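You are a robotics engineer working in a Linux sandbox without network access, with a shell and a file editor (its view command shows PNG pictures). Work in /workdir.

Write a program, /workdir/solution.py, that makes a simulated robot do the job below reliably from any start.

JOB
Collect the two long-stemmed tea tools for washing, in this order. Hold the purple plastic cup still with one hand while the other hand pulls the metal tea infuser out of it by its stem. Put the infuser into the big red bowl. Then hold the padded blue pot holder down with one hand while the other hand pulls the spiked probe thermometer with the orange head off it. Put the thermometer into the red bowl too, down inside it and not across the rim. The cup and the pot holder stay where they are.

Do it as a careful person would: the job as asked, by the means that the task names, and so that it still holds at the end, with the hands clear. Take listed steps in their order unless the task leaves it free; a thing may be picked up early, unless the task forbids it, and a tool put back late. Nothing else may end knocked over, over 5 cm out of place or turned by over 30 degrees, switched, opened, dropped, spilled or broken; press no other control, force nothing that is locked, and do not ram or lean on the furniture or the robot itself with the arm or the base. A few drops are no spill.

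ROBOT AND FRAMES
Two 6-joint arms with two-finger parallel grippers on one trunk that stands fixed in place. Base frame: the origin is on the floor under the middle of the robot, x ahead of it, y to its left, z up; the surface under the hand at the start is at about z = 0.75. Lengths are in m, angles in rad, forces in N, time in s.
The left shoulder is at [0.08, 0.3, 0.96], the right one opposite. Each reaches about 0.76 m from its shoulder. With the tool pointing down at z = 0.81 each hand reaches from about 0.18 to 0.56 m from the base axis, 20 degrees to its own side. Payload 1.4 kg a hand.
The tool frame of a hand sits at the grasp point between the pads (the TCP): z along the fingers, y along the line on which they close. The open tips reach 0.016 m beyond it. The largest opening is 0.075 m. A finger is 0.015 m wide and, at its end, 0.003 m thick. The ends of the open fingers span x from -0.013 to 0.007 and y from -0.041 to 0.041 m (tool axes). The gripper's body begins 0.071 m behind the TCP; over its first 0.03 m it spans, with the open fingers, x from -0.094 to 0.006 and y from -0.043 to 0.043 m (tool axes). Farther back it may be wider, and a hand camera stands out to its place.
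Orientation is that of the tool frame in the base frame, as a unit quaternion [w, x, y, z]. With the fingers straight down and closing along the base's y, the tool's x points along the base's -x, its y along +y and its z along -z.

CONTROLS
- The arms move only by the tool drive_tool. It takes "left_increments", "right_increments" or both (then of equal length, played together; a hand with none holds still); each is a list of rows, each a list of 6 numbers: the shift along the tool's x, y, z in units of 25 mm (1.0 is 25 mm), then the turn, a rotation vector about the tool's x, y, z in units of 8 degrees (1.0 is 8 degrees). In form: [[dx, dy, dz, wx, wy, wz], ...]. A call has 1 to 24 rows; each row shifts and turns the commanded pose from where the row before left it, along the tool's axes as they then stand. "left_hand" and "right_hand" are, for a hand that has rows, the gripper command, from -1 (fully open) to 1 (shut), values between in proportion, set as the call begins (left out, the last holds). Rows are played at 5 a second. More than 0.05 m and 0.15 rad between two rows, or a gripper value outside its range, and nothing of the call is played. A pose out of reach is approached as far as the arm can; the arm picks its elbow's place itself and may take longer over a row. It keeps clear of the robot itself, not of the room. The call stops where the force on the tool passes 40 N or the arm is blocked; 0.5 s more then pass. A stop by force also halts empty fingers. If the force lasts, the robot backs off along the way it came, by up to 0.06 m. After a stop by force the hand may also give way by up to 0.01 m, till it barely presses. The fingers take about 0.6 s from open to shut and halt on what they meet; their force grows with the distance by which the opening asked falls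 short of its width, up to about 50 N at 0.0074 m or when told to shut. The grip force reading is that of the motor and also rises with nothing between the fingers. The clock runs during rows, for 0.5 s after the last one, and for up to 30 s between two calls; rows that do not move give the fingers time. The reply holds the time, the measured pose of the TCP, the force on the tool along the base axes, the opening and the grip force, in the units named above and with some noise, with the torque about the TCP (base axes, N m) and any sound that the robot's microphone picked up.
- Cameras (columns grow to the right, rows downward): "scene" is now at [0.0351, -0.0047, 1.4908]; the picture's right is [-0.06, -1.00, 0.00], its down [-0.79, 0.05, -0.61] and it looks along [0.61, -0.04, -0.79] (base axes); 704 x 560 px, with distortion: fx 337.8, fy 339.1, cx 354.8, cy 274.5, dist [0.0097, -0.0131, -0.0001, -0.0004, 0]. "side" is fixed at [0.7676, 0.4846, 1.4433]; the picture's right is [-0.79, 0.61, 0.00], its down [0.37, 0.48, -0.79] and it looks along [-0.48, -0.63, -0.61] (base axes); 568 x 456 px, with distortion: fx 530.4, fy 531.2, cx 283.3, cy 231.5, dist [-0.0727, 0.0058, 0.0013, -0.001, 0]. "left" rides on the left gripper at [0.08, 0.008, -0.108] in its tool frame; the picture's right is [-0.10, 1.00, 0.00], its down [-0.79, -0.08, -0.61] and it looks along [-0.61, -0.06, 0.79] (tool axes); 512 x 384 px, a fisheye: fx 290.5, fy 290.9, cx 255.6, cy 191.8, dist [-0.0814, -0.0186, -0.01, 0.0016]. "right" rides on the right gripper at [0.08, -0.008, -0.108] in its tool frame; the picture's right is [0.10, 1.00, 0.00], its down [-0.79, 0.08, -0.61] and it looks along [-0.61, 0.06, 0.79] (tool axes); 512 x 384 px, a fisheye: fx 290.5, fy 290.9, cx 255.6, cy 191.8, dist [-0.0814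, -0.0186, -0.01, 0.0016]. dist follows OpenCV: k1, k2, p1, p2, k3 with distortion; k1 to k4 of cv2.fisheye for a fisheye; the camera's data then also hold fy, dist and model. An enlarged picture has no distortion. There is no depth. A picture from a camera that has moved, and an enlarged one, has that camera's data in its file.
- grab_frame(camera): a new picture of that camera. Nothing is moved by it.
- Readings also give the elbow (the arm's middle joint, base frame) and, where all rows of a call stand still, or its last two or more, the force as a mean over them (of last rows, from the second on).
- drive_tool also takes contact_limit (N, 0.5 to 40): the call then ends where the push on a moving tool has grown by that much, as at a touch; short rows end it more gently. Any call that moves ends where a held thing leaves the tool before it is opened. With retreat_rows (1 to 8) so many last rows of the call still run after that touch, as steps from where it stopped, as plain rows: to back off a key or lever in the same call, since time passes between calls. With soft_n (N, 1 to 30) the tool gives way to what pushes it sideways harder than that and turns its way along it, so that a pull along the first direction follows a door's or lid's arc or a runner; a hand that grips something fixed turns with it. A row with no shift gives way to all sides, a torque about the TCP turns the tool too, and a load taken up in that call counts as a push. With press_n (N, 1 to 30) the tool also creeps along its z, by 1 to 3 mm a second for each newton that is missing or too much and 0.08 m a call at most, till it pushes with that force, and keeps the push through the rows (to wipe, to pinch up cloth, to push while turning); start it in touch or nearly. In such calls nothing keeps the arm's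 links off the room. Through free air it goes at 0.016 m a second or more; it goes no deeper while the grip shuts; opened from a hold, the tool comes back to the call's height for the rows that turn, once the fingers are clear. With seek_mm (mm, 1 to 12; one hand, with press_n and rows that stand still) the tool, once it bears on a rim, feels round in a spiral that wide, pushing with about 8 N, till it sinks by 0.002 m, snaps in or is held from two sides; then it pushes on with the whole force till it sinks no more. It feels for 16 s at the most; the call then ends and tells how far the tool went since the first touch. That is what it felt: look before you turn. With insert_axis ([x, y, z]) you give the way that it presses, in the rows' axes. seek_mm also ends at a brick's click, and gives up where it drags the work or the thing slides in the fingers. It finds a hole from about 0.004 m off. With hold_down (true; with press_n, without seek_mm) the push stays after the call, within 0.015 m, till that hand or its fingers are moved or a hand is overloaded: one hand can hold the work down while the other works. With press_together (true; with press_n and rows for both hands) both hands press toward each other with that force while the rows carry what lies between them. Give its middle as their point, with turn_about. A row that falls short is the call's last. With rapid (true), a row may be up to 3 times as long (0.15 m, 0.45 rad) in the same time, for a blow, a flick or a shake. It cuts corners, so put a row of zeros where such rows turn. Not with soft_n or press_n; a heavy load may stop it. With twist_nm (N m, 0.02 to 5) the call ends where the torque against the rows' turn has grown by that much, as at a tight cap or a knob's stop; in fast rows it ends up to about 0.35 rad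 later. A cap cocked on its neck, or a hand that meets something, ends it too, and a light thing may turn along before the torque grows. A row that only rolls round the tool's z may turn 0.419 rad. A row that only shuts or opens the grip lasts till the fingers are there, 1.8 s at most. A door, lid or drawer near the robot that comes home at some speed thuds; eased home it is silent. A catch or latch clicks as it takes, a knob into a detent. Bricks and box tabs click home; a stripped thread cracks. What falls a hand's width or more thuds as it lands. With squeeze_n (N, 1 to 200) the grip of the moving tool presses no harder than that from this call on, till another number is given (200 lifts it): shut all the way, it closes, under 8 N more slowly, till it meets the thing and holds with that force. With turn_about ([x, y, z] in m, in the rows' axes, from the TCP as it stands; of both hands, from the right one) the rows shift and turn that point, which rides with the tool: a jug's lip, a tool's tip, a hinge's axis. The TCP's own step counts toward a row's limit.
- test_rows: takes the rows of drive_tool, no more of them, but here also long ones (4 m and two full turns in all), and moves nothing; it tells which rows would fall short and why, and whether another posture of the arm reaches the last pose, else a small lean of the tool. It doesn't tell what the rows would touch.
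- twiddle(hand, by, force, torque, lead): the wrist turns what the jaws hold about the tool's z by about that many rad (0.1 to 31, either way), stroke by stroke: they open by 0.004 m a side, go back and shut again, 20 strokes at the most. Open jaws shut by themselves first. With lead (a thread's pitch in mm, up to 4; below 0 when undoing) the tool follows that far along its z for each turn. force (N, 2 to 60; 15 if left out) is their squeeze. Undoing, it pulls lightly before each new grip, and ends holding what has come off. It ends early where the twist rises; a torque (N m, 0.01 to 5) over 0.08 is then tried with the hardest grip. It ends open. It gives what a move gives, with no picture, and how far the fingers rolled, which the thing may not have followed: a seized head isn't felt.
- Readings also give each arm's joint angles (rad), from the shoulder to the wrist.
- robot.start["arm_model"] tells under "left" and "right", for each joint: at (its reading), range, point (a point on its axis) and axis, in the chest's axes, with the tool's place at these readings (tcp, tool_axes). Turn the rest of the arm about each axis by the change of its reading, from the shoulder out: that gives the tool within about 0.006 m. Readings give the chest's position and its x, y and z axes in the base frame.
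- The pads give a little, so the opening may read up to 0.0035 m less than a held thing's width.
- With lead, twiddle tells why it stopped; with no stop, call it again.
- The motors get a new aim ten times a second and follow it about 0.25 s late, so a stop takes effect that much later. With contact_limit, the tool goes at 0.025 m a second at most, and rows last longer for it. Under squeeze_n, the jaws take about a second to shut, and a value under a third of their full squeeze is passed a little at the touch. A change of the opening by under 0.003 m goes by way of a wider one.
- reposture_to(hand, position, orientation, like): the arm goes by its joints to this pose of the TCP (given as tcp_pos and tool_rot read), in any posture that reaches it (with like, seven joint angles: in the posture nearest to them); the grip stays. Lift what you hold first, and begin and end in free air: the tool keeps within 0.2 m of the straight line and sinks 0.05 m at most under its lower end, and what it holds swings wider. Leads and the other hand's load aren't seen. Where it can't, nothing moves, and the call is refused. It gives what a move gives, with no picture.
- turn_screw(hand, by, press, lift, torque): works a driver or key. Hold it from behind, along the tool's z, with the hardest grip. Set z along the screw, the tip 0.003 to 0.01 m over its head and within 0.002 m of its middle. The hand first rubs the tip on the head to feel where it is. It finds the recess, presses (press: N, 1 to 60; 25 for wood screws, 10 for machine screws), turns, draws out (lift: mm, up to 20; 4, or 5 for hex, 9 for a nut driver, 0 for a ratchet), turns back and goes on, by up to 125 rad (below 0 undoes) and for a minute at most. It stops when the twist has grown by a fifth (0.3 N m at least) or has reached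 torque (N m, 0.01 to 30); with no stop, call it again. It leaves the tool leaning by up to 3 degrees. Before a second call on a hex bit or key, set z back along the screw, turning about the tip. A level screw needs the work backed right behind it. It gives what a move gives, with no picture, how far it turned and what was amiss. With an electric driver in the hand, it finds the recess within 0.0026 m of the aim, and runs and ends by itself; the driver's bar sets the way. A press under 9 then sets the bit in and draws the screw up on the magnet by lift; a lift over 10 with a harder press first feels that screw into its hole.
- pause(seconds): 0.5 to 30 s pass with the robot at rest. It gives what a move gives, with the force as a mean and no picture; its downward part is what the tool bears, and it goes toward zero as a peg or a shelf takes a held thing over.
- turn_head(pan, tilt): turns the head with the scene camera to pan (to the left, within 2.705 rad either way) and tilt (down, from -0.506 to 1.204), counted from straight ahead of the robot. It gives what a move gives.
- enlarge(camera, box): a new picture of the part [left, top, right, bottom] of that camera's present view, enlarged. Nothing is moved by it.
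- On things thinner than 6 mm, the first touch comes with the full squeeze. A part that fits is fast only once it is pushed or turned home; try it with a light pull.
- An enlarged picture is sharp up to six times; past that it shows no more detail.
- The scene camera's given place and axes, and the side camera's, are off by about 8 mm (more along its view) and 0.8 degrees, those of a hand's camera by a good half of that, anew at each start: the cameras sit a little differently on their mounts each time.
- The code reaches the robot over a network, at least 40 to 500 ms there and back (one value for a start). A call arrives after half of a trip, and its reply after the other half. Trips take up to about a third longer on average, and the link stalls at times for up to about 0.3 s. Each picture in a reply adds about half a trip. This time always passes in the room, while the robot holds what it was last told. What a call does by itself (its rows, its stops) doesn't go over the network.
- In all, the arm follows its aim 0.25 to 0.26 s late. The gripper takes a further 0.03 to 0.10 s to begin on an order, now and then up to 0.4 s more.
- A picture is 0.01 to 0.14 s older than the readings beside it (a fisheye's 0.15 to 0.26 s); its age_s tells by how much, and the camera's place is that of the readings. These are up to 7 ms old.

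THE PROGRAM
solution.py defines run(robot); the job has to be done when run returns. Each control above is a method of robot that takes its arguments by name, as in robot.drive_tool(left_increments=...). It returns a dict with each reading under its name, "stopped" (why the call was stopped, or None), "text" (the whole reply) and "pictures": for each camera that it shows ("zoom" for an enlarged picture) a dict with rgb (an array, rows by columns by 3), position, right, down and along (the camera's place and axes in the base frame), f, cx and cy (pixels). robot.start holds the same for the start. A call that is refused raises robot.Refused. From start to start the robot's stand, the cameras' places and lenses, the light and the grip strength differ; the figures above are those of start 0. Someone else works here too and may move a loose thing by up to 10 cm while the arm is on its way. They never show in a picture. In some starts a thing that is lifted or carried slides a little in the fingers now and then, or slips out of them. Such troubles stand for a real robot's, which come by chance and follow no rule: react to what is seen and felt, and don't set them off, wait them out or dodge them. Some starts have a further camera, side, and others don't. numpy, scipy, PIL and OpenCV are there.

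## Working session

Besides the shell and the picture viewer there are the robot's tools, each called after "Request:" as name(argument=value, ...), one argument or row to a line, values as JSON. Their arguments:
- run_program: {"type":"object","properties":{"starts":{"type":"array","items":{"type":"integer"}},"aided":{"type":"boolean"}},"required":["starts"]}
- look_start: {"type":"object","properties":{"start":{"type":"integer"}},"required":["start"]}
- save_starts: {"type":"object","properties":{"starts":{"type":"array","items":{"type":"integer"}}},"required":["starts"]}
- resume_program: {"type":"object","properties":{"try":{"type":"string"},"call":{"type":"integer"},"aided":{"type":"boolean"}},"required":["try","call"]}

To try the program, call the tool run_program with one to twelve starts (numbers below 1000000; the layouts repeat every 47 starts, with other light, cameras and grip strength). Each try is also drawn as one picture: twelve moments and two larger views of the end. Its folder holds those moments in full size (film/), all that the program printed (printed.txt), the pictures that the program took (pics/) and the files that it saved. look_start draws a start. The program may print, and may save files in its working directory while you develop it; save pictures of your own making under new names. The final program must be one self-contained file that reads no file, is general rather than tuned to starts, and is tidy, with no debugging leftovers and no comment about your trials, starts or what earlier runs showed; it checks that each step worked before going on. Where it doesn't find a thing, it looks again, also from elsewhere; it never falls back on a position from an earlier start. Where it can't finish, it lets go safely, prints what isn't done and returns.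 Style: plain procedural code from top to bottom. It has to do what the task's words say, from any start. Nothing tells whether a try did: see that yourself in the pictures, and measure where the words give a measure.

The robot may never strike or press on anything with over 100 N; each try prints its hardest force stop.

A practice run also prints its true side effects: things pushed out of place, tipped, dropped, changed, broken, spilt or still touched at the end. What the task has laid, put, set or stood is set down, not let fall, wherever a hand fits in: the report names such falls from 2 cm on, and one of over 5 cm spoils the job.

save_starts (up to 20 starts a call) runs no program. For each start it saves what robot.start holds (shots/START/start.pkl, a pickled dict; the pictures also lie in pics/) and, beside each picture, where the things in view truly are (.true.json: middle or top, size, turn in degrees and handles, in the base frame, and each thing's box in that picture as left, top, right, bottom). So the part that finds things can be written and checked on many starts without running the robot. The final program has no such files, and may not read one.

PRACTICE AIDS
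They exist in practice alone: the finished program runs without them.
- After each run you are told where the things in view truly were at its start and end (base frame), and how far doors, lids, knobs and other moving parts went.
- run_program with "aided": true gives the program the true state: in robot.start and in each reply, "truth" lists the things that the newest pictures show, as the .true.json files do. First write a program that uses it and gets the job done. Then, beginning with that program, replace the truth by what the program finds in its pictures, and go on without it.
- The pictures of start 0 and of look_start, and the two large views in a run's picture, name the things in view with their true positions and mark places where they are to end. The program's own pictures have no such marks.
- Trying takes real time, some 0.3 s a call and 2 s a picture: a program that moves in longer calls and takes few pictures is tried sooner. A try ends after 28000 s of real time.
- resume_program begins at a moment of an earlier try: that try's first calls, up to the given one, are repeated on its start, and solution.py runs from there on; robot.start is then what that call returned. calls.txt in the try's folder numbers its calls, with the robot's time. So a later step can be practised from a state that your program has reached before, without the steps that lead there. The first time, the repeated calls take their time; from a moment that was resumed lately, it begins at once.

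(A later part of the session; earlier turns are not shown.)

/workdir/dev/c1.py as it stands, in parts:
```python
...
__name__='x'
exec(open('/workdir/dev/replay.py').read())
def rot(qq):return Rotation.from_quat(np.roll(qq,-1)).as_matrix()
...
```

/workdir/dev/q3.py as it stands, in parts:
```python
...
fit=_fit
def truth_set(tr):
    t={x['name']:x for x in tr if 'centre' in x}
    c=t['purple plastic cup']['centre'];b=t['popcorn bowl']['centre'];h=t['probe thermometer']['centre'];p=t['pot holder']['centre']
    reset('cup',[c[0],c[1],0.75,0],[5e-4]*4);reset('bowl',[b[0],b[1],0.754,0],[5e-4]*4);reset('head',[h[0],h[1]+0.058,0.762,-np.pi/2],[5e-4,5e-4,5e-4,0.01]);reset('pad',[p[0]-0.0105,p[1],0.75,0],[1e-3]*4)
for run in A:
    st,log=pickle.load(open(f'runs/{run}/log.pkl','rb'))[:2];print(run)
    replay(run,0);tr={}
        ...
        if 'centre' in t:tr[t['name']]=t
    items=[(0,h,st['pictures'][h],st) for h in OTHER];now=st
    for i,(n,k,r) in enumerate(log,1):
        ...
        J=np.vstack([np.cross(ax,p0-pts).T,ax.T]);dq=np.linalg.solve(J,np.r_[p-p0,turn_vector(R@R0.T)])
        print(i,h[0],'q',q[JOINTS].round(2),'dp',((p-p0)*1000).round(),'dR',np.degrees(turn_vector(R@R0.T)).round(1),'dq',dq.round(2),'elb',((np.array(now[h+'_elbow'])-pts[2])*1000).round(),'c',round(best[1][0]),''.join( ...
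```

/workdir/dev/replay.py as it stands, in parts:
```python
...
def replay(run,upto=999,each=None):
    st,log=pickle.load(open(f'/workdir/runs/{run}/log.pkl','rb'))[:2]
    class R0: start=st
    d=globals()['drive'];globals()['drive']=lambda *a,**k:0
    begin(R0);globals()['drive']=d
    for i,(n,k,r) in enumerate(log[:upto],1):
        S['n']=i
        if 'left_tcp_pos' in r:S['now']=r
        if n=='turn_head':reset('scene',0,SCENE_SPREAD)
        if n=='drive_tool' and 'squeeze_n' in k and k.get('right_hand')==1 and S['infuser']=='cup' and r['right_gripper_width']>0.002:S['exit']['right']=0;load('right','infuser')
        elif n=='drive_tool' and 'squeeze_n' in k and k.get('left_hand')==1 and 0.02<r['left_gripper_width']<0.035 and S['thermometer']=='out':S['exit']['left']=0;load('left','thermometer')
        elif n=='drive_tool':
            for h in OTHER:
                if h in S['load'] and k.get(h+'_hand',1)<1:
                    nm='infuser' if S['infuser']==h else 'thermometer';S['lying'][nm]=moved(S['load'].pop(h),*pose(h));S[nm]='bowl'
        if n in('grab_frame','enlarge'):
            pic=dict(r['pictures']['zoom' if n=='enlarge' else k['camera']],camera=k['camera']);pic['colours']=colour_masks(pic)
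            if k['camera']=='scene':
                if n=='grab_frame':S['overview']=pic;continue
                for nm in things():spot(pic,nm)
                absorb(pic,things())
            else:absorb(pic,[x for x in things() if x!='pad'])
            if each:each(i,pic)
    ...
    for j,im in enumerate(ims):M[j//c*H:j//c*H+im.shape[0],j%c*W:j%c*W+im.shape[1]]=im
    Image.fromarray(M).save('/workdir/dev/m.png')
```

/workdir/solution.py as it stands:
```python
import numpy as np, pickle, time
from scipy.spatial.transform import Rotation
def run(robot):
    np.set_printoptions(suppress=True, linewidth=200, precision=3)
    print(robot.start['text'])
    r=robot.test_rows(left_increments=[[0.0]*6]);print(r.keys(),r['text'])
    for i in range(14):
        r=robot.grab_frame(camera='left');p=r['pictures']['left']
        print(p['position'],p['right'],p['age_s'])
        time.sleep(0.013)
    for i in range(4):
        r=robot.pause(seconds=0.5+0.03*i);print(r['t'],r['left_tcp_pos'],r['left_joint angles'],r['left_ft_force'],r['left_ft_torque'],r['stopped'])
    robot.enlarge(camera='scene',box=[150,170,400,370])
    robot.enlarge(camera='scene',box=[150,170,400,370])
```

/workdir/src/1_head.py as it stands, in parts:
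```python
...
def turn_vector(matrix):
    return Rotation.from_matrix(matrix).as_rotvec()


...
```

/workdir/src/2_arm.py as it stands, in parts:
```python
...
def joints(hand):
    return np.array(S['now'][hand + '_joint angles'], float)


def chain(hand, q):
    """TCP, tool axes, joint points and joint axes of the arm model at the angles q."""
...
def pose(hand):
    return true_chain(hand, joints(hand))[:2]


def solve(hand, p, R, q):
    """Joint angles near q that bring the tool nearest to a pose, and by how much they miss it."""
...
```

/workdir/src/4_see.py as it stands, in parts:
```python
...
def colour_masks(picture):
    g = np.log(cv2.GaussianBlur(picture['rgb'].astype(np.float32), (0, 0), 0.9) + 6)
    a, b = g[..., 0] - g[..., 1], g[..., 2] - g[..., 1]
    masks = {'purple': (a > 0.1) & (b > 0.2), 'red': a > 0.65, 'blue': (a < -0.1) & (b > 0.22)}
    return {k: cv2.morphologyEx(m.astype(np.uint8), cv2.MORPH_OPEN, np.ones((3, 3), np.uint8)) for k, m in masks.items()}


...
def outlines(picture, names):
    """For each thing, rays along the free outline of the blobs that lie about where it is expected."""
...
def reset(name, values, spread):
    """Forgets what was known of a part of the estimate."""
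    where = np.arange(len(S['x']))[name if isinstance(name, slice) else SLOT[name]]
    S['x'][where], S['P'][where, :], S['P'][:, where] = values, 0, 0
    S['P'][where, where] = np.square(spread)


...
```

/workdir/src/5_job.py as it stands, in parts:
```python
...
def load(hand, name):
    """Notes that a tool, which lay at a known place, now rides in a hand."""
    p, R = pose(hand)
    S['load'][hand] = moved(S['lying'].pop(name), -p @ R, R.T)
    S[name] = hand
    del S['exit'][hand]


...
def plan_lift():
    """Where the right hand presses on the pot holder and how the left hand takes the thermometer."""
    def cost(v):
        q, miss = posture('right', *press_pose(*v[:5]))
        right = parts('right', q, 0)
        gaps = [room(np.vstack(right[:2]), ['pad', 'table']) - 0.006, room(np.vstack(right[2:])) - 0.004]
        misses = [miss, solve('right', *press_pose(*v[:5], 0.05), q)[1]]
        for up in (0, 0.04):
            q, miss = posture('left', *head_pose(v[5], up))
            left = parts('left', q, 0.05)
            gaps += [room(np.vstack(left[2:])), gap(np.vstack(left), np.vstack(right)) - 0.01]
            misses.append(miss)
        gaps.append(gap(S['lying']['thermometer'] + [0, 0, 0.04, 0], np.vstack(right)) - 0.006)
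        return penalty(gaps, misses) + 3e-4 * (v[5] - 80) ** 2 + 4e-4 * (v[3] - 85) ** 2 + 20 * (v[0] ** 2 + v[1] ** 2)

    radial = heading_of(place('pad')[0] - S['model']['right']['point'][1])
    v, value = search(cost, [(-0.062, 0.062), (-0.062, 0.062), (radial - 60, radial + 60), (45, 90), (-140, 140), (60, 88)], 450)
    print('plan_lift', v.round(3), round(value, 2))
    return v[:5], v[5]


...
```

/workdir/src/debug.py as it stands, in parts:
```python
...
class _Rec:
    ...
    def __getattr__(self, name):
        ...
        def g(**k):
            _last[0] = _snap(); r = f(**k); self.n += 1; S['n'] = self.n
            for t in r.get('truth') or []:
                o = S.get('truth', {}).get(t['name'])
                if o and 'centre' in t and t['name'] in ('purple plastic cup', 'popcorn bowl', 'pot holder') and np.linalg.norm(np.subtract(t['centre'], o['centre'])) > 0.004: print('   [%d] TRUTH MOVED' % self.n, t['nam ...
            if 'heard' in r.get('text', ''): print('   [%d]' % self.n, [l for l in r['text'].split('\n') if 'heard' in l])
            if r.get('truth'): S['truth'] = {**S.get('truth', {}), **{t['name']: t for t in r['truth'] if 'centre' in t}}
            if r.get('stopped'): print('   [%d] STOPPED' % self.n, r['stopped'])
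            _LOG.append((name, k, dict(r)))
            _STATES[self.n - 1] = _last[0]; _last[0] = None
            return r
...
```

```bash
cd /workdir && python3 - <<'EOF'
import pickle,numpy as np,glob
for run in ['007_start0','007_start1','008_start0','008_start1','008_start2','011_start0','011_start1','011_start2']:
    st,log=pickle.load(open(f'runs/{run}/log.pkl','rb'))[:2]
    for i,(n,k,r) in enumerate(log,1):
        for h in ('left','right'):
            if h+'_increments' in k and (r[h+'_joint angles'][4]>1.25 or np.linalg.norm(r[h+'_ft_torque'])>0.5):print(run,i,h,r[h+'_joint angles'],r[h+'_ft_torque'],r[h+'_ft_force'])
EOF
cat > dev/q5.py <<'EOF'
import sys;sys.argv=sys.argv[:1]
exec(open('/workdir/dev/q3.py').read())
import json
run='011_start2';st,log=pickle.load(open(f'runs/{run}/log.pkl','rb'))[:2];replay(run,0);tr={t['name']:t for t in st['truth'] if 'centre' in t}
S['now']=log[6][2];h='left'
for f in sorted(glob.glob('runs/012_start2/pics/*left.png')):
    pic=dict(log[7][2]['pictures']['left'],camera=h,rgb=np.array(Image.open(f))[...,:3]);pic['colours']=colour_masks(pic)
    truth_set(tr.values());reset(h,0,[1e-5]*9+[0.05]*3+[0.15]*3);S['x'][SLOT[h]][2]=0.05
    seen=outlines(pic,['cup','bowl','head']);r=fit(pic,seen,S['P']);S['x']=r[1];p,R=pose(h);p0,R0,pts,ax=chain(h,joints(h))
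    print(f[-12:],json.load(open(f[:-3]+'json')).get('age_s'),'dp',((p-p0)*1000).round(),'dR',np.degrees(turn_vector(R@R0.T)).round(1),round(r[0]),list(seen))
EOF
python3 dev/q5.py
```

```text
007_start0 7 left [0.099, 1.119, 0.0, 0.393, 1.381, 0.827, -1.426] [0.06, -0.76, 0.09] [-10.9, 0.3, -1.8]
007_start0 12 left [0.098, 1.019, 0.0, 0.436, 1.401, 0.794, -1.524] [-0.08, -0.65, 0.01] [-9.6, -1.1, -4.3]
007_start0 17 left [0.098, 1.054, 0.0, 0.482, 1.422, 0.801, -1.491] [-0.02, 0.0, 0.06] [11.2, -1.7, 1.1]
007_start0 24 left [0.098, 1.052, 0.0, 0.483, 1.424, 0.796, -1.485] [-0.06, -0.1, -0.02] [8.1, -1.0, 1.4]
007_start0 31 left [0.103, 1.138, 0.0, 0.328, 1.384, 0.803, -1.478] [-0.18, -1.02, -0.07] [2.7, -1.2, -3.3]
007_start1 7 left [-0.094, 1.134, 0.0, 0.382, 1.492, 0.819, -1.431] [0.05, 0.01, 0.03] [-2.5, 0.3, 1.7]
007_start1 37 right [0.63, 1.033, 0.0, 0.475, 1.447, 1.417, -1.415] [-0.06, 0.0, 0.0] [9.3, 6.5, 0.6]
007_start1 38 right [0.628, 1.072, 0.0, 0.44, 1.433, 1.414, -1.428] [0.23, -0.29, -0.05] [-8.6, -5.1, -2.4]
007_start1 41 right [0.632, 1.086, 0.0, 0.426, 1.433, 1.422, -1.428] [0.4, -0.46, 0.02] [0.2, -1.0, -3.2]
007_start1 43 right [0.627, 0.995, 0.0, 0.785, 1.342, 1.417, -1.445] [0.02, -0.01, -0.02] [-2.5, -0.1, -2.1]
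007_start1 50 right [0.625, 0.993, 0.0, 0.686, 1.36, 1.419, -1.443] [0.02, 0.02, 0.0] [-5.0, -2.3, -0.6]
007_start1 73 right [-0.12, -0.08, 0.0, 1.609, 1.325, 1.564, -0.133] [-0.01, -0.02, -0.05] [4.5, -0.1, 3.4]
007_start1 75 left [0.763, 1.072, 0.0, 0.447, 1.395, 1.745, 0.85] [0.02, 0.07, -0.07] [1.8, -0.5, 0.2]
007_start1 80 left [0.738, 1.033, 0.0, 0.515, 1.316, 1.693, 0.74] [-0.01, -0.05, 0.03] [-3.7, 3.5, -2.9]
007_start1 85 left [0.744, 1.1, 0.0, 0.412, 1.384, 1.721, 0.709] [-0.07, 0.02, 0.02] [-4.4, 3.6, -1.6]
007_start1 90 left [0.747, 1.052, 0.0, 0.506, 1.337, 1.737, 0.805] [-0.05, 0.0, -0.04] [-4.3, 3.7, -1.8]
011_start0 7 left [0.044, 1.045, 0.0, 0.606, 1.454, 0.682, -1.553] [0.1, -0.17, 0.03] [-9.0, -1.0, -1.3]
011_start1 7 left [-0.152, 1.072, 0.0, 0.602, 1.475, 0.684, -1.569] [0.06, -0.01, -0.01] [-8.4, -2.1, -0.8]
011_start2 7 left [-0.11, 1.04, 0.0, 0.606, 1.288, 0.714, -1.6] [0.23, -1.37, 0.06] [-16.8, -7.0, -6.3]
011_start2 10 left [-0.243, 0.089, 0.0, 1.384, 1.449, 1.529, -0.297] [-0.04, 0.04, -0.02] [3.0, 1.3, 2.8]
011_start2 14 left [-0.243, 0.089, 0.0, 1.384, 1.449, 1.529, -0.297] [-0.06, -0.02, 0.0] [3.4, 0.4, 2.8]
011_start2 15 left [-0.119, 1.005, 0.0, 0.56, 1.271, 0.716, -1.761] [0.26, -1.68, 0.02] [-18.0, -7.1, -7.6]
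011_start2 21 left [-0.117, 0.986, 0.0, 0.597, 1.293, 0.712, -1.74] [0.23, -1.38, 0.01] [-15.5, -6.7, -7.9]
011_start2 24 left [-0.244, 0.038, 0.0, 1.431, 1.44, 1.538, -0.286] [0.0, 0.02, -0.05] [2.8, -0.2, 1.4]
012_left.png 0.232 dp [-17.  -1. -30.] dR [-1.5 10.4  0.8] 17 ['cup', 'bowl', 'head']
013_left.png 0.203 dp [-14.  -1. -25.] dR [-1.4  9.2  0.8] 15 ['cup', 'bowl', 'head']
014_left.png 0.216 dp [-12.  -0. -21.] dR [-1.4  8.2  0.8] 15 ['cup', 'bowl', 'head']
015_left.png 0.22 dp [-10.   0. -16.] dR [-1.3  7.2  0.8] 17 ['cup', 'bowl', 'head']
016_left.png 0.223 dp [ -8.   0. -12.] dR [-1.1  6.3  0.7] 16 ['cup', 'bowl', 'head']
018_left.png 0.226 dp [-6.  0. -8.] dR [-1.   5.4  0.8] 14 ['cup', 'bowl', 'head']
019_left.png 0.23 dp [-6.  1. -7.] dR [-1.   5.2  0.8] 15 ['cup', 'bowl', 'head']
020_left.png 0.2 dp [-6.  0. -7.] dR [-1.   5.2  0.7] 16 ['cup', 'bowl', 'head']
021_left.png 0.203 dp [-6.  0. -7.] dR [-1.   5.2  0.8] 16 ['cup', 'bowl', 'head']
022_left.png 0.207 dp [-6.  0. -7.] dR [-1.   5.2  0.8] 15 ['cup', 'bowl', 'head']
023_left.png 0.2 dp [-6.  1. -7.] dR [-1.1  5.2  0.8] 15 ['cup', 'bowl', 'head']
024_left.png 0.214 dp [-6.  0. -7.] dR [-1.   5.2  0.8] 16 ['cup', 'bowl', 'head']
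025_left.png 0.217 dp [-5.  0. -8.] dR [-1.1  5.3  0.7] 15 ['cup', 'bowl', 'head']
026_left.png 0.221 dp [-6.  1. -7.] dR [-1.1  5.2  0.8] 15 ['cup', 'bowl', 'head']
```

```bash
cd /workdir && cat > dev/q6.py <<'EOF'
"""free camera fits against the true things of each moment"""
import sys;A=sys.argv[1:];sys.argv=sys.argv[:1]
__name__='x'
exec(open('/workdir/dev/replay.py').read())
fit=_fit
def truth_set(t):
    c=t['purple plastic cup']['centre'];b=t['popcorn bowl']['centre'];h=t['probe thermometer']['centre'];p=t['pot holder']['centre']
    reset('cup',[c[0],c[1],0.75,0],[5e-4]*4);reset('bowl',[b[0],b[1],0.754,0],[5e-4]*4);reset('head',[h[0],h[1]+0.058,0.762,-np.pi/2],[5e-4,5e-4,5e-4,0.01]);reset('pad',[p[0]-0.0105,p[1],0.75,0],[1e-3]*4)
out=[]
for run in A:
    st,log,states=pickle.load(open(f'runs/{run}/log.pkl','rb'));print(run)
    replay(run,0);tr={}
    for t in st['truth']:
        if 'centre' in t:tr[t['name']]=t
    items=[(0,h,st['pictures'][h],st,dict(tr),None) for h in OTHER];now=st
    for i,(n,k,r) in enumerate(log,1):
        if 'left_tcp_pos' in r:now=r
        for t in r.get('truth') or []:
            if 'centre' in t:tr[t['name']]=t
        if n=='grab_frame' and k['camera'] in OTHER:items.append((i,k['camera'],r['pictures'][k['camera']],now,dict(tr),states.get(i)))
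    for i,h,pic,now,t,state in sorted(items,key=lambda a:(a[1],a[0])):
        S['now']=now;pic=dict(pic,camera=h);pic['colours']=colour_masks(pic);S['load']=state['load'] if state else {}
        q=joints(h);truth_set(t);reset(h,0,[1e-5]*9+[0.01]*3+[0.08]*3)
        names=['cup','bowl']+['head']*bool(t['probe thermometer']['centre'][2]<0.771)
        seen=outlines(pic,names)
        if not seen:continue
        r=fit(pic,seen,S['P'])
        S['x']=r[1];p,R=pose(h);p0,R0,pts,ax=chain(h,q)
        sd=np.sqrt(np.diag(r[2])[SLOT[h]][9:]);w=turn_vector(R@R0.T)
        if len(seen)<2:continue
        print('%3d'%i,h[0],'q',q[JOINTS].round(2),'dp',((p-p0)*1000).round(),'tool',((p-p0)@R0*1000).round(),'dR',np.degrees(w).round(1),'tool',np.degrees(w@R0).round(1),'w456',np.degrees(np.linalg.solve(ax[3:].T,w)).round(1),'c',round(r[0]),''.join(n[0] for n in seen),'sd %.1f %.1f'%(sd[:3].max()*1000,np.degrees(sd[3:].max())))
EOF
python3 dev/q6.py 011_start0 011_start1 | sed 's/\. / /g; s/  */ /g'
```

```text
011_start0
 0 l q [-0 0.46 1.63 1.04 1.58 -0 ] dp [-0 0 2.] tool [ 0 1 -2.] dR [ 0.5 1.6 -0.4] tool [-0.5 1.6 0.4] w456 [ 1.6 0.5 -0.4] c 11 cbh sd 3.9 0.5
 8 l q [ 0.04 1.04 0.61 1.45 0.68 -1.55] dp [ 2 2 -3.] tool [ 3 2 -0.] dR [ 0.2 1.8 -0.6] tool [ 1.6 0.2 -1.1] w456 [ 2.5 0.1 -0.9] c 10 cbh sd 1.5 0.3
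 10 l q [ 0.1 1.18 0.83 0.82 0.47 -1.23] dp [ 3 4 -4.] tool [ 5 3 -2.] dR [ 1 2.2 -0.2] tool [ 1.1 1.1 -1.8] w456 [ 3.2 0.7 -1 ] c 10 cb sd 1.1 0.4
 17 l q [ 0.1 1.18 0.83 0.82 0.47 -1.23] dp [ 2 4 -5.] tool [ 6 2 -2.] dR [ 0.9 2.3 -0.3] tool [ 1.3 1 -1.9] w456 [ 3.4 0.5 -1.1] c 10 cb sd 1.1 0.4
 25 l q [ 0.15 1.31 0.61 0.88 0.46 -1.24] dp [ 1 7 -4.] tool [ 6 1 -4.] dR [ 1.2 1.9 -0 ] tool [ 0.9 1.2 -1.7] w456 [ 2.7 0.8 -0.7] c 15 cb sd 1.6 0.5
 63 l q [ 0.35 0.44 1.71 0.79 1.17 -1.18] dp [ 0 6 -3.] tool [7 0 0.] dR [ 1 1.9 -0.5] tool [ 2 1 -0.3] w456 [ 2.4 0.2 -0.6] c 14 cbh sd 1.7 0.4
 65 l q [ 0.39 0.55 1.77 0.6 1.18 -1.14] dp [ 1 6 -2.] tool [ 7 1 -0.] dR [ 1.3 2 -0.4] tool [ 2 1.3 -0.4] w456 [ 2.5 0.3 -0.5] c 10 cbh sd 1.3 0.4
 75 l q [1 0.66 1.25 0.56 1.85 0.18] dp [ 5 8 -9.] tool [8 9 7.] dR [ 3.3 1.1 -0.9] tool [-0.6 2.8 2.1] w456 [ 3 0.1 -1.2] c 15 cb sd 1.3 0.6
 77 l q [1 0.71 1.44 0.29 1.86 0.19] dp [ 3 9 -10.] tool [10 8 6.] dR [ 3.4 1.2 -1.6] tool [-0.2 2.9 2.7] w456 [ 3 -0.3 -1.8] c 11 cb sd 1.2 0.5
 82 l q [0.99 0.79 1.46 0.16 1.86 0.21] dp [ 4 9 -11.] tool [10 9 7.] dR [ 3.4 1 -1.5] tool [-0.3 2.7 2.7] w456 [ 2.9 -0.2 -1.9] c 14 cb sd 0.8 0.4
 84 l q [0.99 0.79 1.46 0.16 1.86 0.21] dp [ 4 10 -11.] tool [10 9 7.] dR [ 3.5 0.9 -1.5] tool [-0.4 2.7 2.8] w456 [ 2.9 -0.2 -2 ] c 15 cb sd 0.8 0.4
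 86 l q [0.99 0.7 1.34 0.37 1.86 0.2 ] dp [ 4 9 -12.] tool [11 8 7.] dR [ 3.2 0.9 -1.3] tool [-0.4 2.5 2.4] w456 [ 2.7 -0.1 -1.7] c 12 cb sd 1.0 0.4
 0 r q [-0 0.47 1.63 1.04 1.56 -0 ] dp [-3 -2 1.] tool [ 3 -2 -1.] dR [ 1.8 -0.6 -5 ] tool [-1.8 -0.7 5 ] w456 [-0.7 -1.8 5 ] c 29 cb sd 3.6 0.8
 13 r q [ 0.56 0.2 1.64 0.6 1.55 -0.02] dp [-1 -1 0.] tool [ 1 0 -1.] dR [ 2 1.3 -2.6] tool [-0.2 -0.1 3.5] w456 [-0.1 -0.2 3.6] c 7 cb sd 3.1 0.7
 38 r q [ 0.44 0.6 1.17 1.22 1.36 -1.12] dp [-2 -5 3.] tool [ 4 2 -4.] dR [ 1.1 1.1 -4.1] tool [-0 -0.9 4.3] w456 [-0.4 -0.9 4.4] c 8 cb sd 2.1 0.6
 40 r q [ 0.44 0.61 1.44 0.96 1.35 -1.13] dp [-1 -4 4.] tool [ 3 1 -5.] dR [ 1.3 0.9 -3.3] tool [ 0 -1.2 3.5] w456 [-0.6 -1.1 3.6] c 13 cb sd 1.7 0.6
 47 r q [ 0.46 0.71 1.51 0.79 1.35 -1.09] dp [ -1 -10 4.] tool [ 9 1 -7.] dR [ 1.3 1 -2.5] tool [-0.3 -1.2 2.7] w456 [-0.3 -1.2 2.7] c 20 cb sd 2.8 0.7
 51 r q [ 0.46 0.64 1.36 1.03 1.35 -1.09] dp [-1 -5 3.] tool [ 4 1 -5.] dR [ 1.4 1.2 -3.4] tool [-0.4 -1.4 3.6] w456 [-0.3 -1.5 3.7] c 13 cb sd 1.8 0.6
 57 r q [ 0.92 0.45 1.88 0.56 1.64 -1.99] dp [ 0 -6 1.] tool [ 2 5 -2.] dR [ 1.1 3.3 -4.6] tool [-0.5 -2.5 5.2] w456 [ 1.4 -2.1 5.3] c 29 bh sd 1.9 2.6
011_start1
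 0 l q [-0 0.46 1.62 1.05 1.58 -0 ] dp [-0 -1 2.] tool [ 0 -1 -2.] dR [ 0.4 -0.2 1.8] tool [-0.4 -0.2 -1.8] w456 [-0.2 0.4 1.8] c 8 bh sd 3.6 0.9
 8 l q [-0.15 1.07 0.6 1.48 0.68 -1.57] dp [0 2 1.] tool [ 0 1 -3.] dR [-0.6 0.9 1.2] tool [-0.3 -0.5 -1.6] w456 [-0.5 -0.5 2 ] c 13 cbh sd 1.4 0.3
 10 l q [-0.07 1.33 0.59 0.9 0.52 -1.23] dp [-1 5 1.] tool [ 1 -0 -5.] dR [0 1.7 1.2] tool [-0.3 0.5 -2 ] w456 [-0.2 0.5 2.2] c 7 cb sd 1.1 0.5
 17 l q [-0.07 1.33 0.59 0.9 0.52 -1.23] dp [-1 4 2.] tool [ 1 -0 -5.] dR [0.3 2 1.1] tool [-0.1 0.8 -2.1] w456 [0.4 0.8 1.8] c 6 cb sd 1.1 0.5
 25 l q [-0.01 1.3 0.71 0.68 0.54 -1.08] dp [-2 6 1.] tool [ 2 -0 -6.] dR [0.5 1.9 1.4] tool [-0.4 1 -2.2] w456 [0.2 1 2 ] c 14 cb sd 1.1 0.5
 66 l q [ 0.06 0.62 1.43 1.05 1.14 -1.54] dp [-1 2 1.] tool [ 1 -1 -2.] dR [-0.4 0.3 1.8] tool [-0.5 -0.3 -1.7] w456 [-0.5 -0.3 1.9] c 12 cbh sd 1.8 0.4
 68 l q [ 0.11 0.7 1.52 0.86 1.15 -1.49] dp [-1 3 2.] tool [ 2 -1 -3.] dR [-0 0.6 1.5] tool [-0.1 -0 -1.6] w456 [-0.1 -0 1.7] c 9 cbh sd 1.3 0.4
 78 l q [ 0.61 0.48 1.54 0.48 1.44 -0.34] dp [-1 4 -3.] tool [5 1 0.] dR [-1.2 -0.2 1.1] tool [-0.3 -1 -1.3] w456 [-1 -0 1.5] c 17 cb sd 1.3 0.6
 80 l q [ 0.61 0.58 1.65 0.26 1.45 -0.34] dp [-1 1 -3.] tool [ 3 -1 1.] dR [-1.1 0.2 0 ] tool [ 0.5 -0.7 -0.6] w456 [-0.5 -0.8 0.6] c 17 cb sd 1.1 0.6
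 85 l q [ 0.61 0.66 1.68 0.12 1.46 -0.33] dp [-0 4 -3.] tool [4 1 0.] dR [-0.5 0.6 -0.2] tool [ 0.7 -0 -0.4] w456 [ 0.2 -0.7 0.3] c 15 cb sd 1.0 0.5
 87 l q [ 0.61 0.66 1.68 0.12 1.46 -0.33] dp [-0 4 -3.] tool [5 2 1.] dR [-0.5 0.5 -0.1] tool [ 0.6 -0.2 -0.4] w456 [ 0 -0.6 0.4] c 15 cb sd 1.1 0.5
 89 l q [ 0.61 0.55 1.57 0.34 1.46 -0.33] dp [-1 4 -4.] tool [5 1 1.] dR [-0.9 0.4 0.6] tool [ 0.2 -0.4 -1.1] w456 [-0.3 -0.3 1.1] c 19 cb sd 1.0 0.5
 13 r q [ 0.64 0.63 1.03 0.79 1.56 -0.02] dp [ 1 -8 -5.] tool [ 7 -7 2.] dR [-2.4 1.9 -0.9] tool [1.1 3 0.3] w456 [3 1.2 0.2] c 29 cbh sd 2.1 0.4
 39 r q [0.53 0.93 0.61 1.15 1.61 0.08] dp [-1 -4 -4.] tool [ 4 -3 2.] dR [-2.9 1.3 -1.1] tool [2.4 2.5 0.1] w456 [2.7 2.2 0.2] c 10 cb sd 2.0 0.6
 41 r q [0.52 0.9 0.95 0.85 1.61 0.1 ] dp [-1 -6 -3.] tool [ 4 -5 1.] dR [-1.9 1.9 -0.7] tool [1.2 2.5 0.3] w456 [2.6 1 0.4] c 11 cb sd 1.7 0.6
 54 r q [0.52 0.97 0.74 0.99 1.62 0.1 ] dp [-2 -6 -3.] tool [ 5 -5 1.] dR [-1.8 1.4 -1 ] tool [1.5 2 0.5] w456 [2.1 1.3 0.6] c 5 cb sd 1.9 0.6
 60 r q [ 0.96 0.85 1.2 0.8 1.63 -1.79] dp [ 4 -12 -8.] tool [ 7 11 6.] dR [-2.8 0.6 -0.9] tool [-2.9 0.7 0.4] w456 [2.7 1.4 0.5] c 14 bh sd 1.7 2.3
```

```bash
cd /workdir && cat > dev/pics.py <<'EOF'
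import pickle,sys,numpy as np,cv2
from PIL import Image
ims=[]
for a in sys.argv[2:]:
    run,calls=a.split(':');st,log=pickle.load(open(f'/workdir/runs/{run}/log.pkl','rb'))[:2]
    for c in calls.split(','):
        p=list(log[int(c)-1][2]['pictures'].values())[-1];im=(255*(p['rgb']/255.)**0.65).astype(np.uint8)
        k=min(512/im.shape[1],384/im.shape[0]);im=cv2.resize(im,None,fx=k,fy=k,interpolation=cv2.INTER_AREA);o=np.zeros((384,512,3),np.uint8);o[:im.shape[0],:im.shape[1]]=im
        cv2.putText(o,run+':'+c,(3,14),0,0.5,(255,255,0),1);ims.append(o)
c=int(sys.argv[1]);ims+=[ims[0]*0]*(-len(ims)%c)
Image.fromarray(np.vstack([np.hstack(ims[i:i+c]) for i in range(0,len(ims),c)])).save('/workdir/dev/m.png')
EOF
python3 dev/pics.py 3 011_start0:31,47,51,82,86,88 011_start1:32,50,54,85,89,91
```

```text
(no output)
```

View /workdir/dev/m.png

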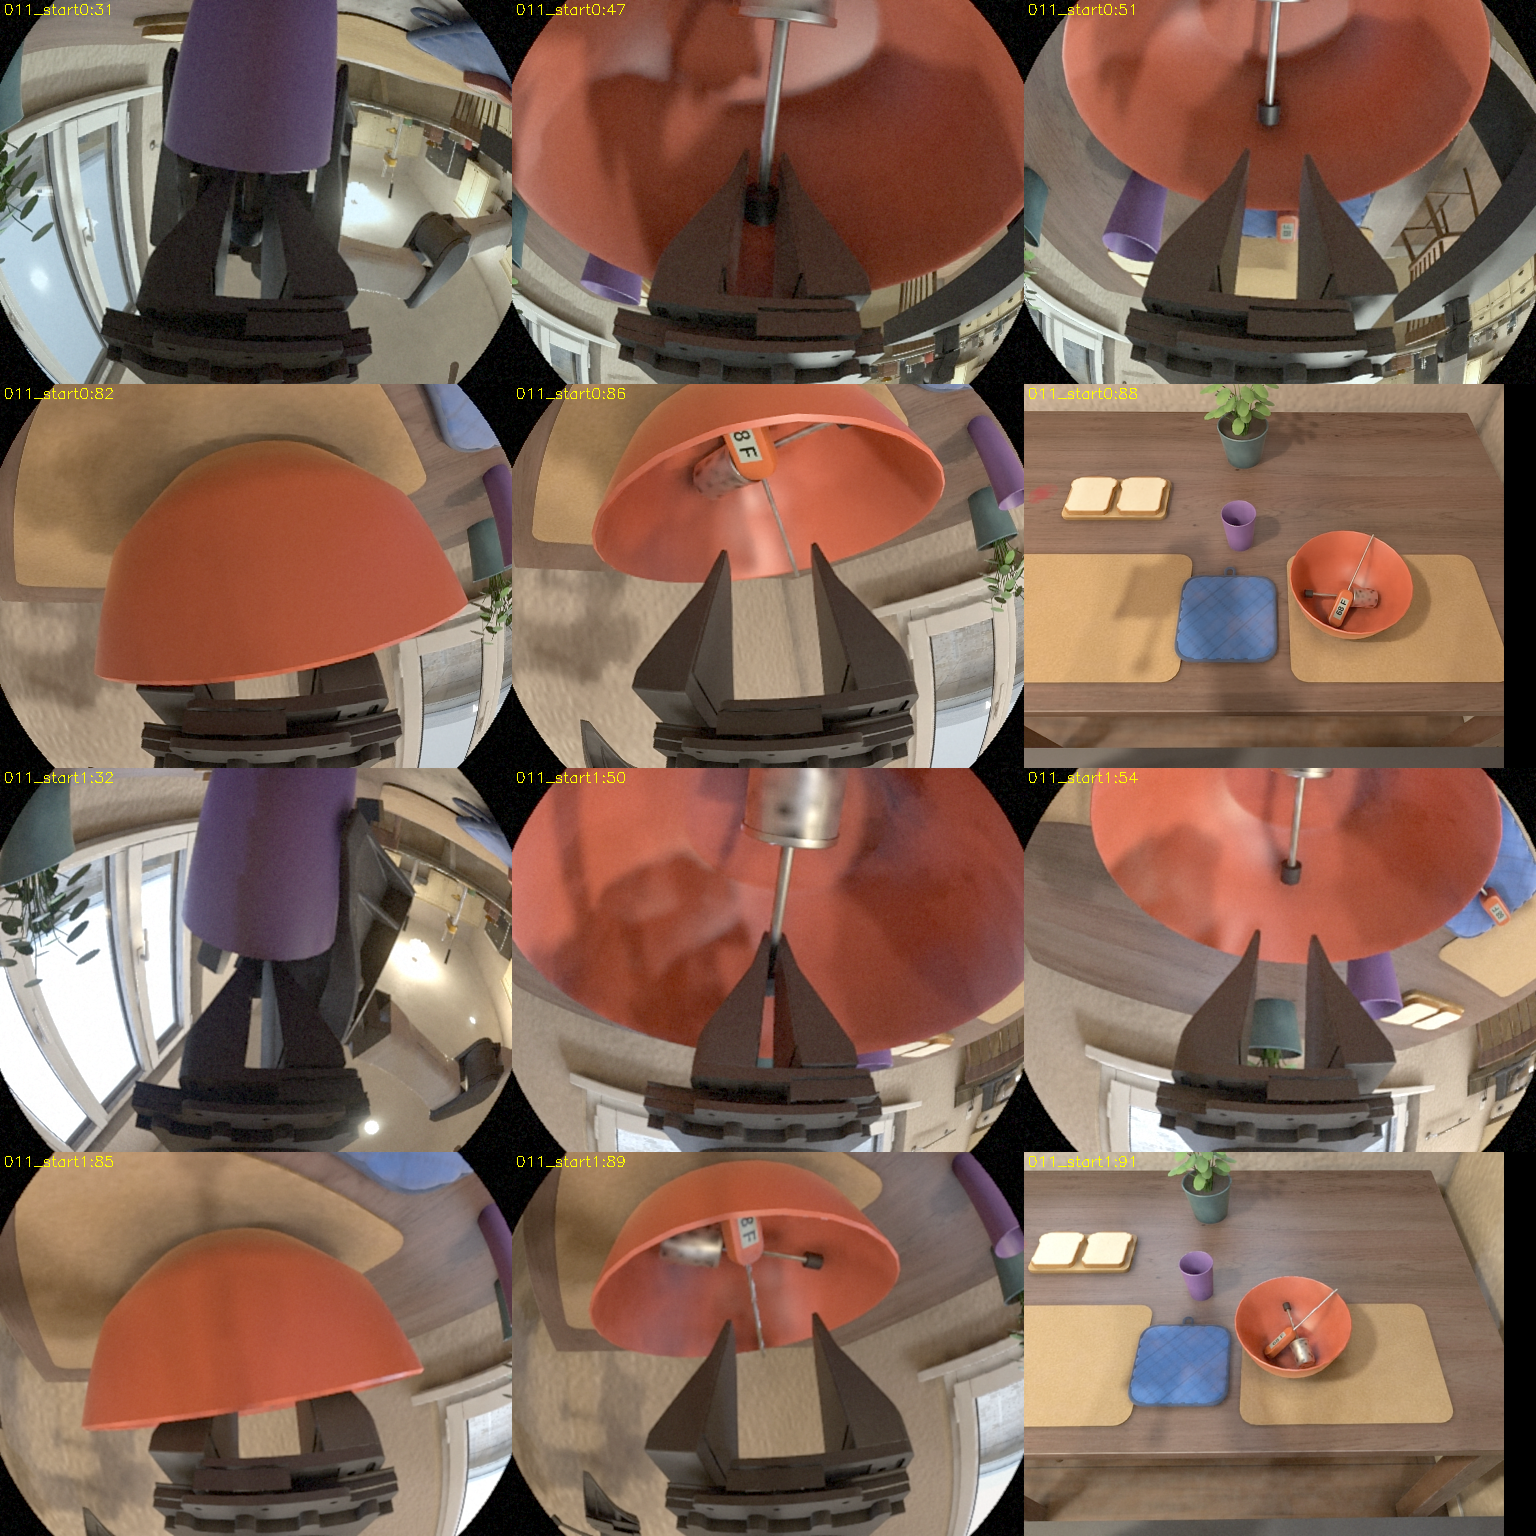

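```bash
cd /workdir && ls runs/011_start1/film | head -30; python3 - <<'EOF'
import pickle,json
from PIL import Image
for run in ('011_start0','011_start1','007_start1'):
    st,log=pickle.load(open(f'runs/{run}/log.pkl','rb'))[:2]
    for t in log[-1][2]['truth']:
        if any(w in t['name'] for w in ('therm','infus','bowl','goal')):print(run,t)
a=Image.open('runs/011_start0/film.png').crop((290,740,580,900)).resize((1160,640),Image.LANCZOS)
b=Image.open('runs/011_start1/film.png').crop((290,740,580,900)).resize((1160,640),Image.LANCZOS)
m=Image.new('RGB',(1160,1280));m.paste(a,(0,0));m.paste(b,(0,640));m.save('dev/m.png')
EOF
```

```text
00_0s.png
01_8s.png
02_30s.png
03_44s.png
04_63s.png
05_73s.png
06_97s.png
07_109s.png
08_140s.png
09_159s.png
10_190s.png
11_202s.png
011_start0 {'name': 'tea infuser', 'centre': [0.446, -0.148, 0.788], 'size': [0.04, 0.039, 0.14], 'yaw': -26.0, 'tilt': 82, 'foot_top_z': [0.754, 0.822]}
011_start0 {'name': 'popcorn bowl', 'top': [0.444, -0.157, 0.76], 'size': [0.09, 0.09], 'yaw': -88.0}
011_start0 {'name': 'probe thermometer', 'centre': [0.465, -0.17, 0.814], 'size': [0.192, 0.028, 0.016], 'yaw': -29.0, 'tilt': 32, 'foot_top_z': [0.757, 0.87]}
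011_start0 {'name': 'popcorn bowl', 'centre': [0.444, -0.157, 0.805], 'size': [0.22, 0.22, 0.101], 'yaw': -88.0, 'tilt': 0, 'foot_top_z': [0.754, 0.855]}
011_start1 {'name': 'tea infuser', 'centre': [0.517, -0.06, 0.79], 'size': [0.04, 0.039, 0.14], 'yaw': -87.0, 'tilt': 80, 'foot_top_z': [0.751, 0.829]}
011_start1 {'name': 'popcorn bowl', 'top': [0.503, -0.051, 0.76], 'size': [0.09, 0.09], 'yaw': -91.0}
011_start1 {'name': 'probe thermometer', 'centre': [0.524, -0.07, 0.816], 'size': [0.192, 0.028, 0.016], 'yaw': -56.0, 'tilt': 42, 'foot_top_z': [0.757, 0.875]}
011_start1 {'name': 'popcorn bowl', 'centre': [0.503, -0.051, 0.805], 'size': [0.22, 0.22, 0.101], 'yaw': -91.0, 'tilt': 0, 'foot_top_z': [0.754, 0.855]}
007_start1 {'name': 'tea infuser', 'centre': [0.501, -0.042, 0.788], 'size': [0.04, 0.039, 0.14], 'yaw': 30.0, 'tilt': 82, 'foot_top_z': [0.753, 0.823]}
007_start1 {'name': 'popcorn bowl', 'top': [0.503, -0.053, 0.76], 'size': [0.09, 0.09], 'yaw': -87.0}
007_start1 {'name': 'probe thermometer', 'centre': [0.525, -0.059, 0.817], 'size': [0.192, 0.028, 0.016], 'yaw': -3.0, 'tilt': 74, 'foot_top_z': [0.755, 0.879]}
007_start1 {'name': 'popcorn bowl', 'centre': [0.503, -0.053, 0.805], 'size': [0.22, 0.22, 0.101], 'yaw': -87.0, 'tilt': 0, 'foot_top_z': [0.754, 0.855]}
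```

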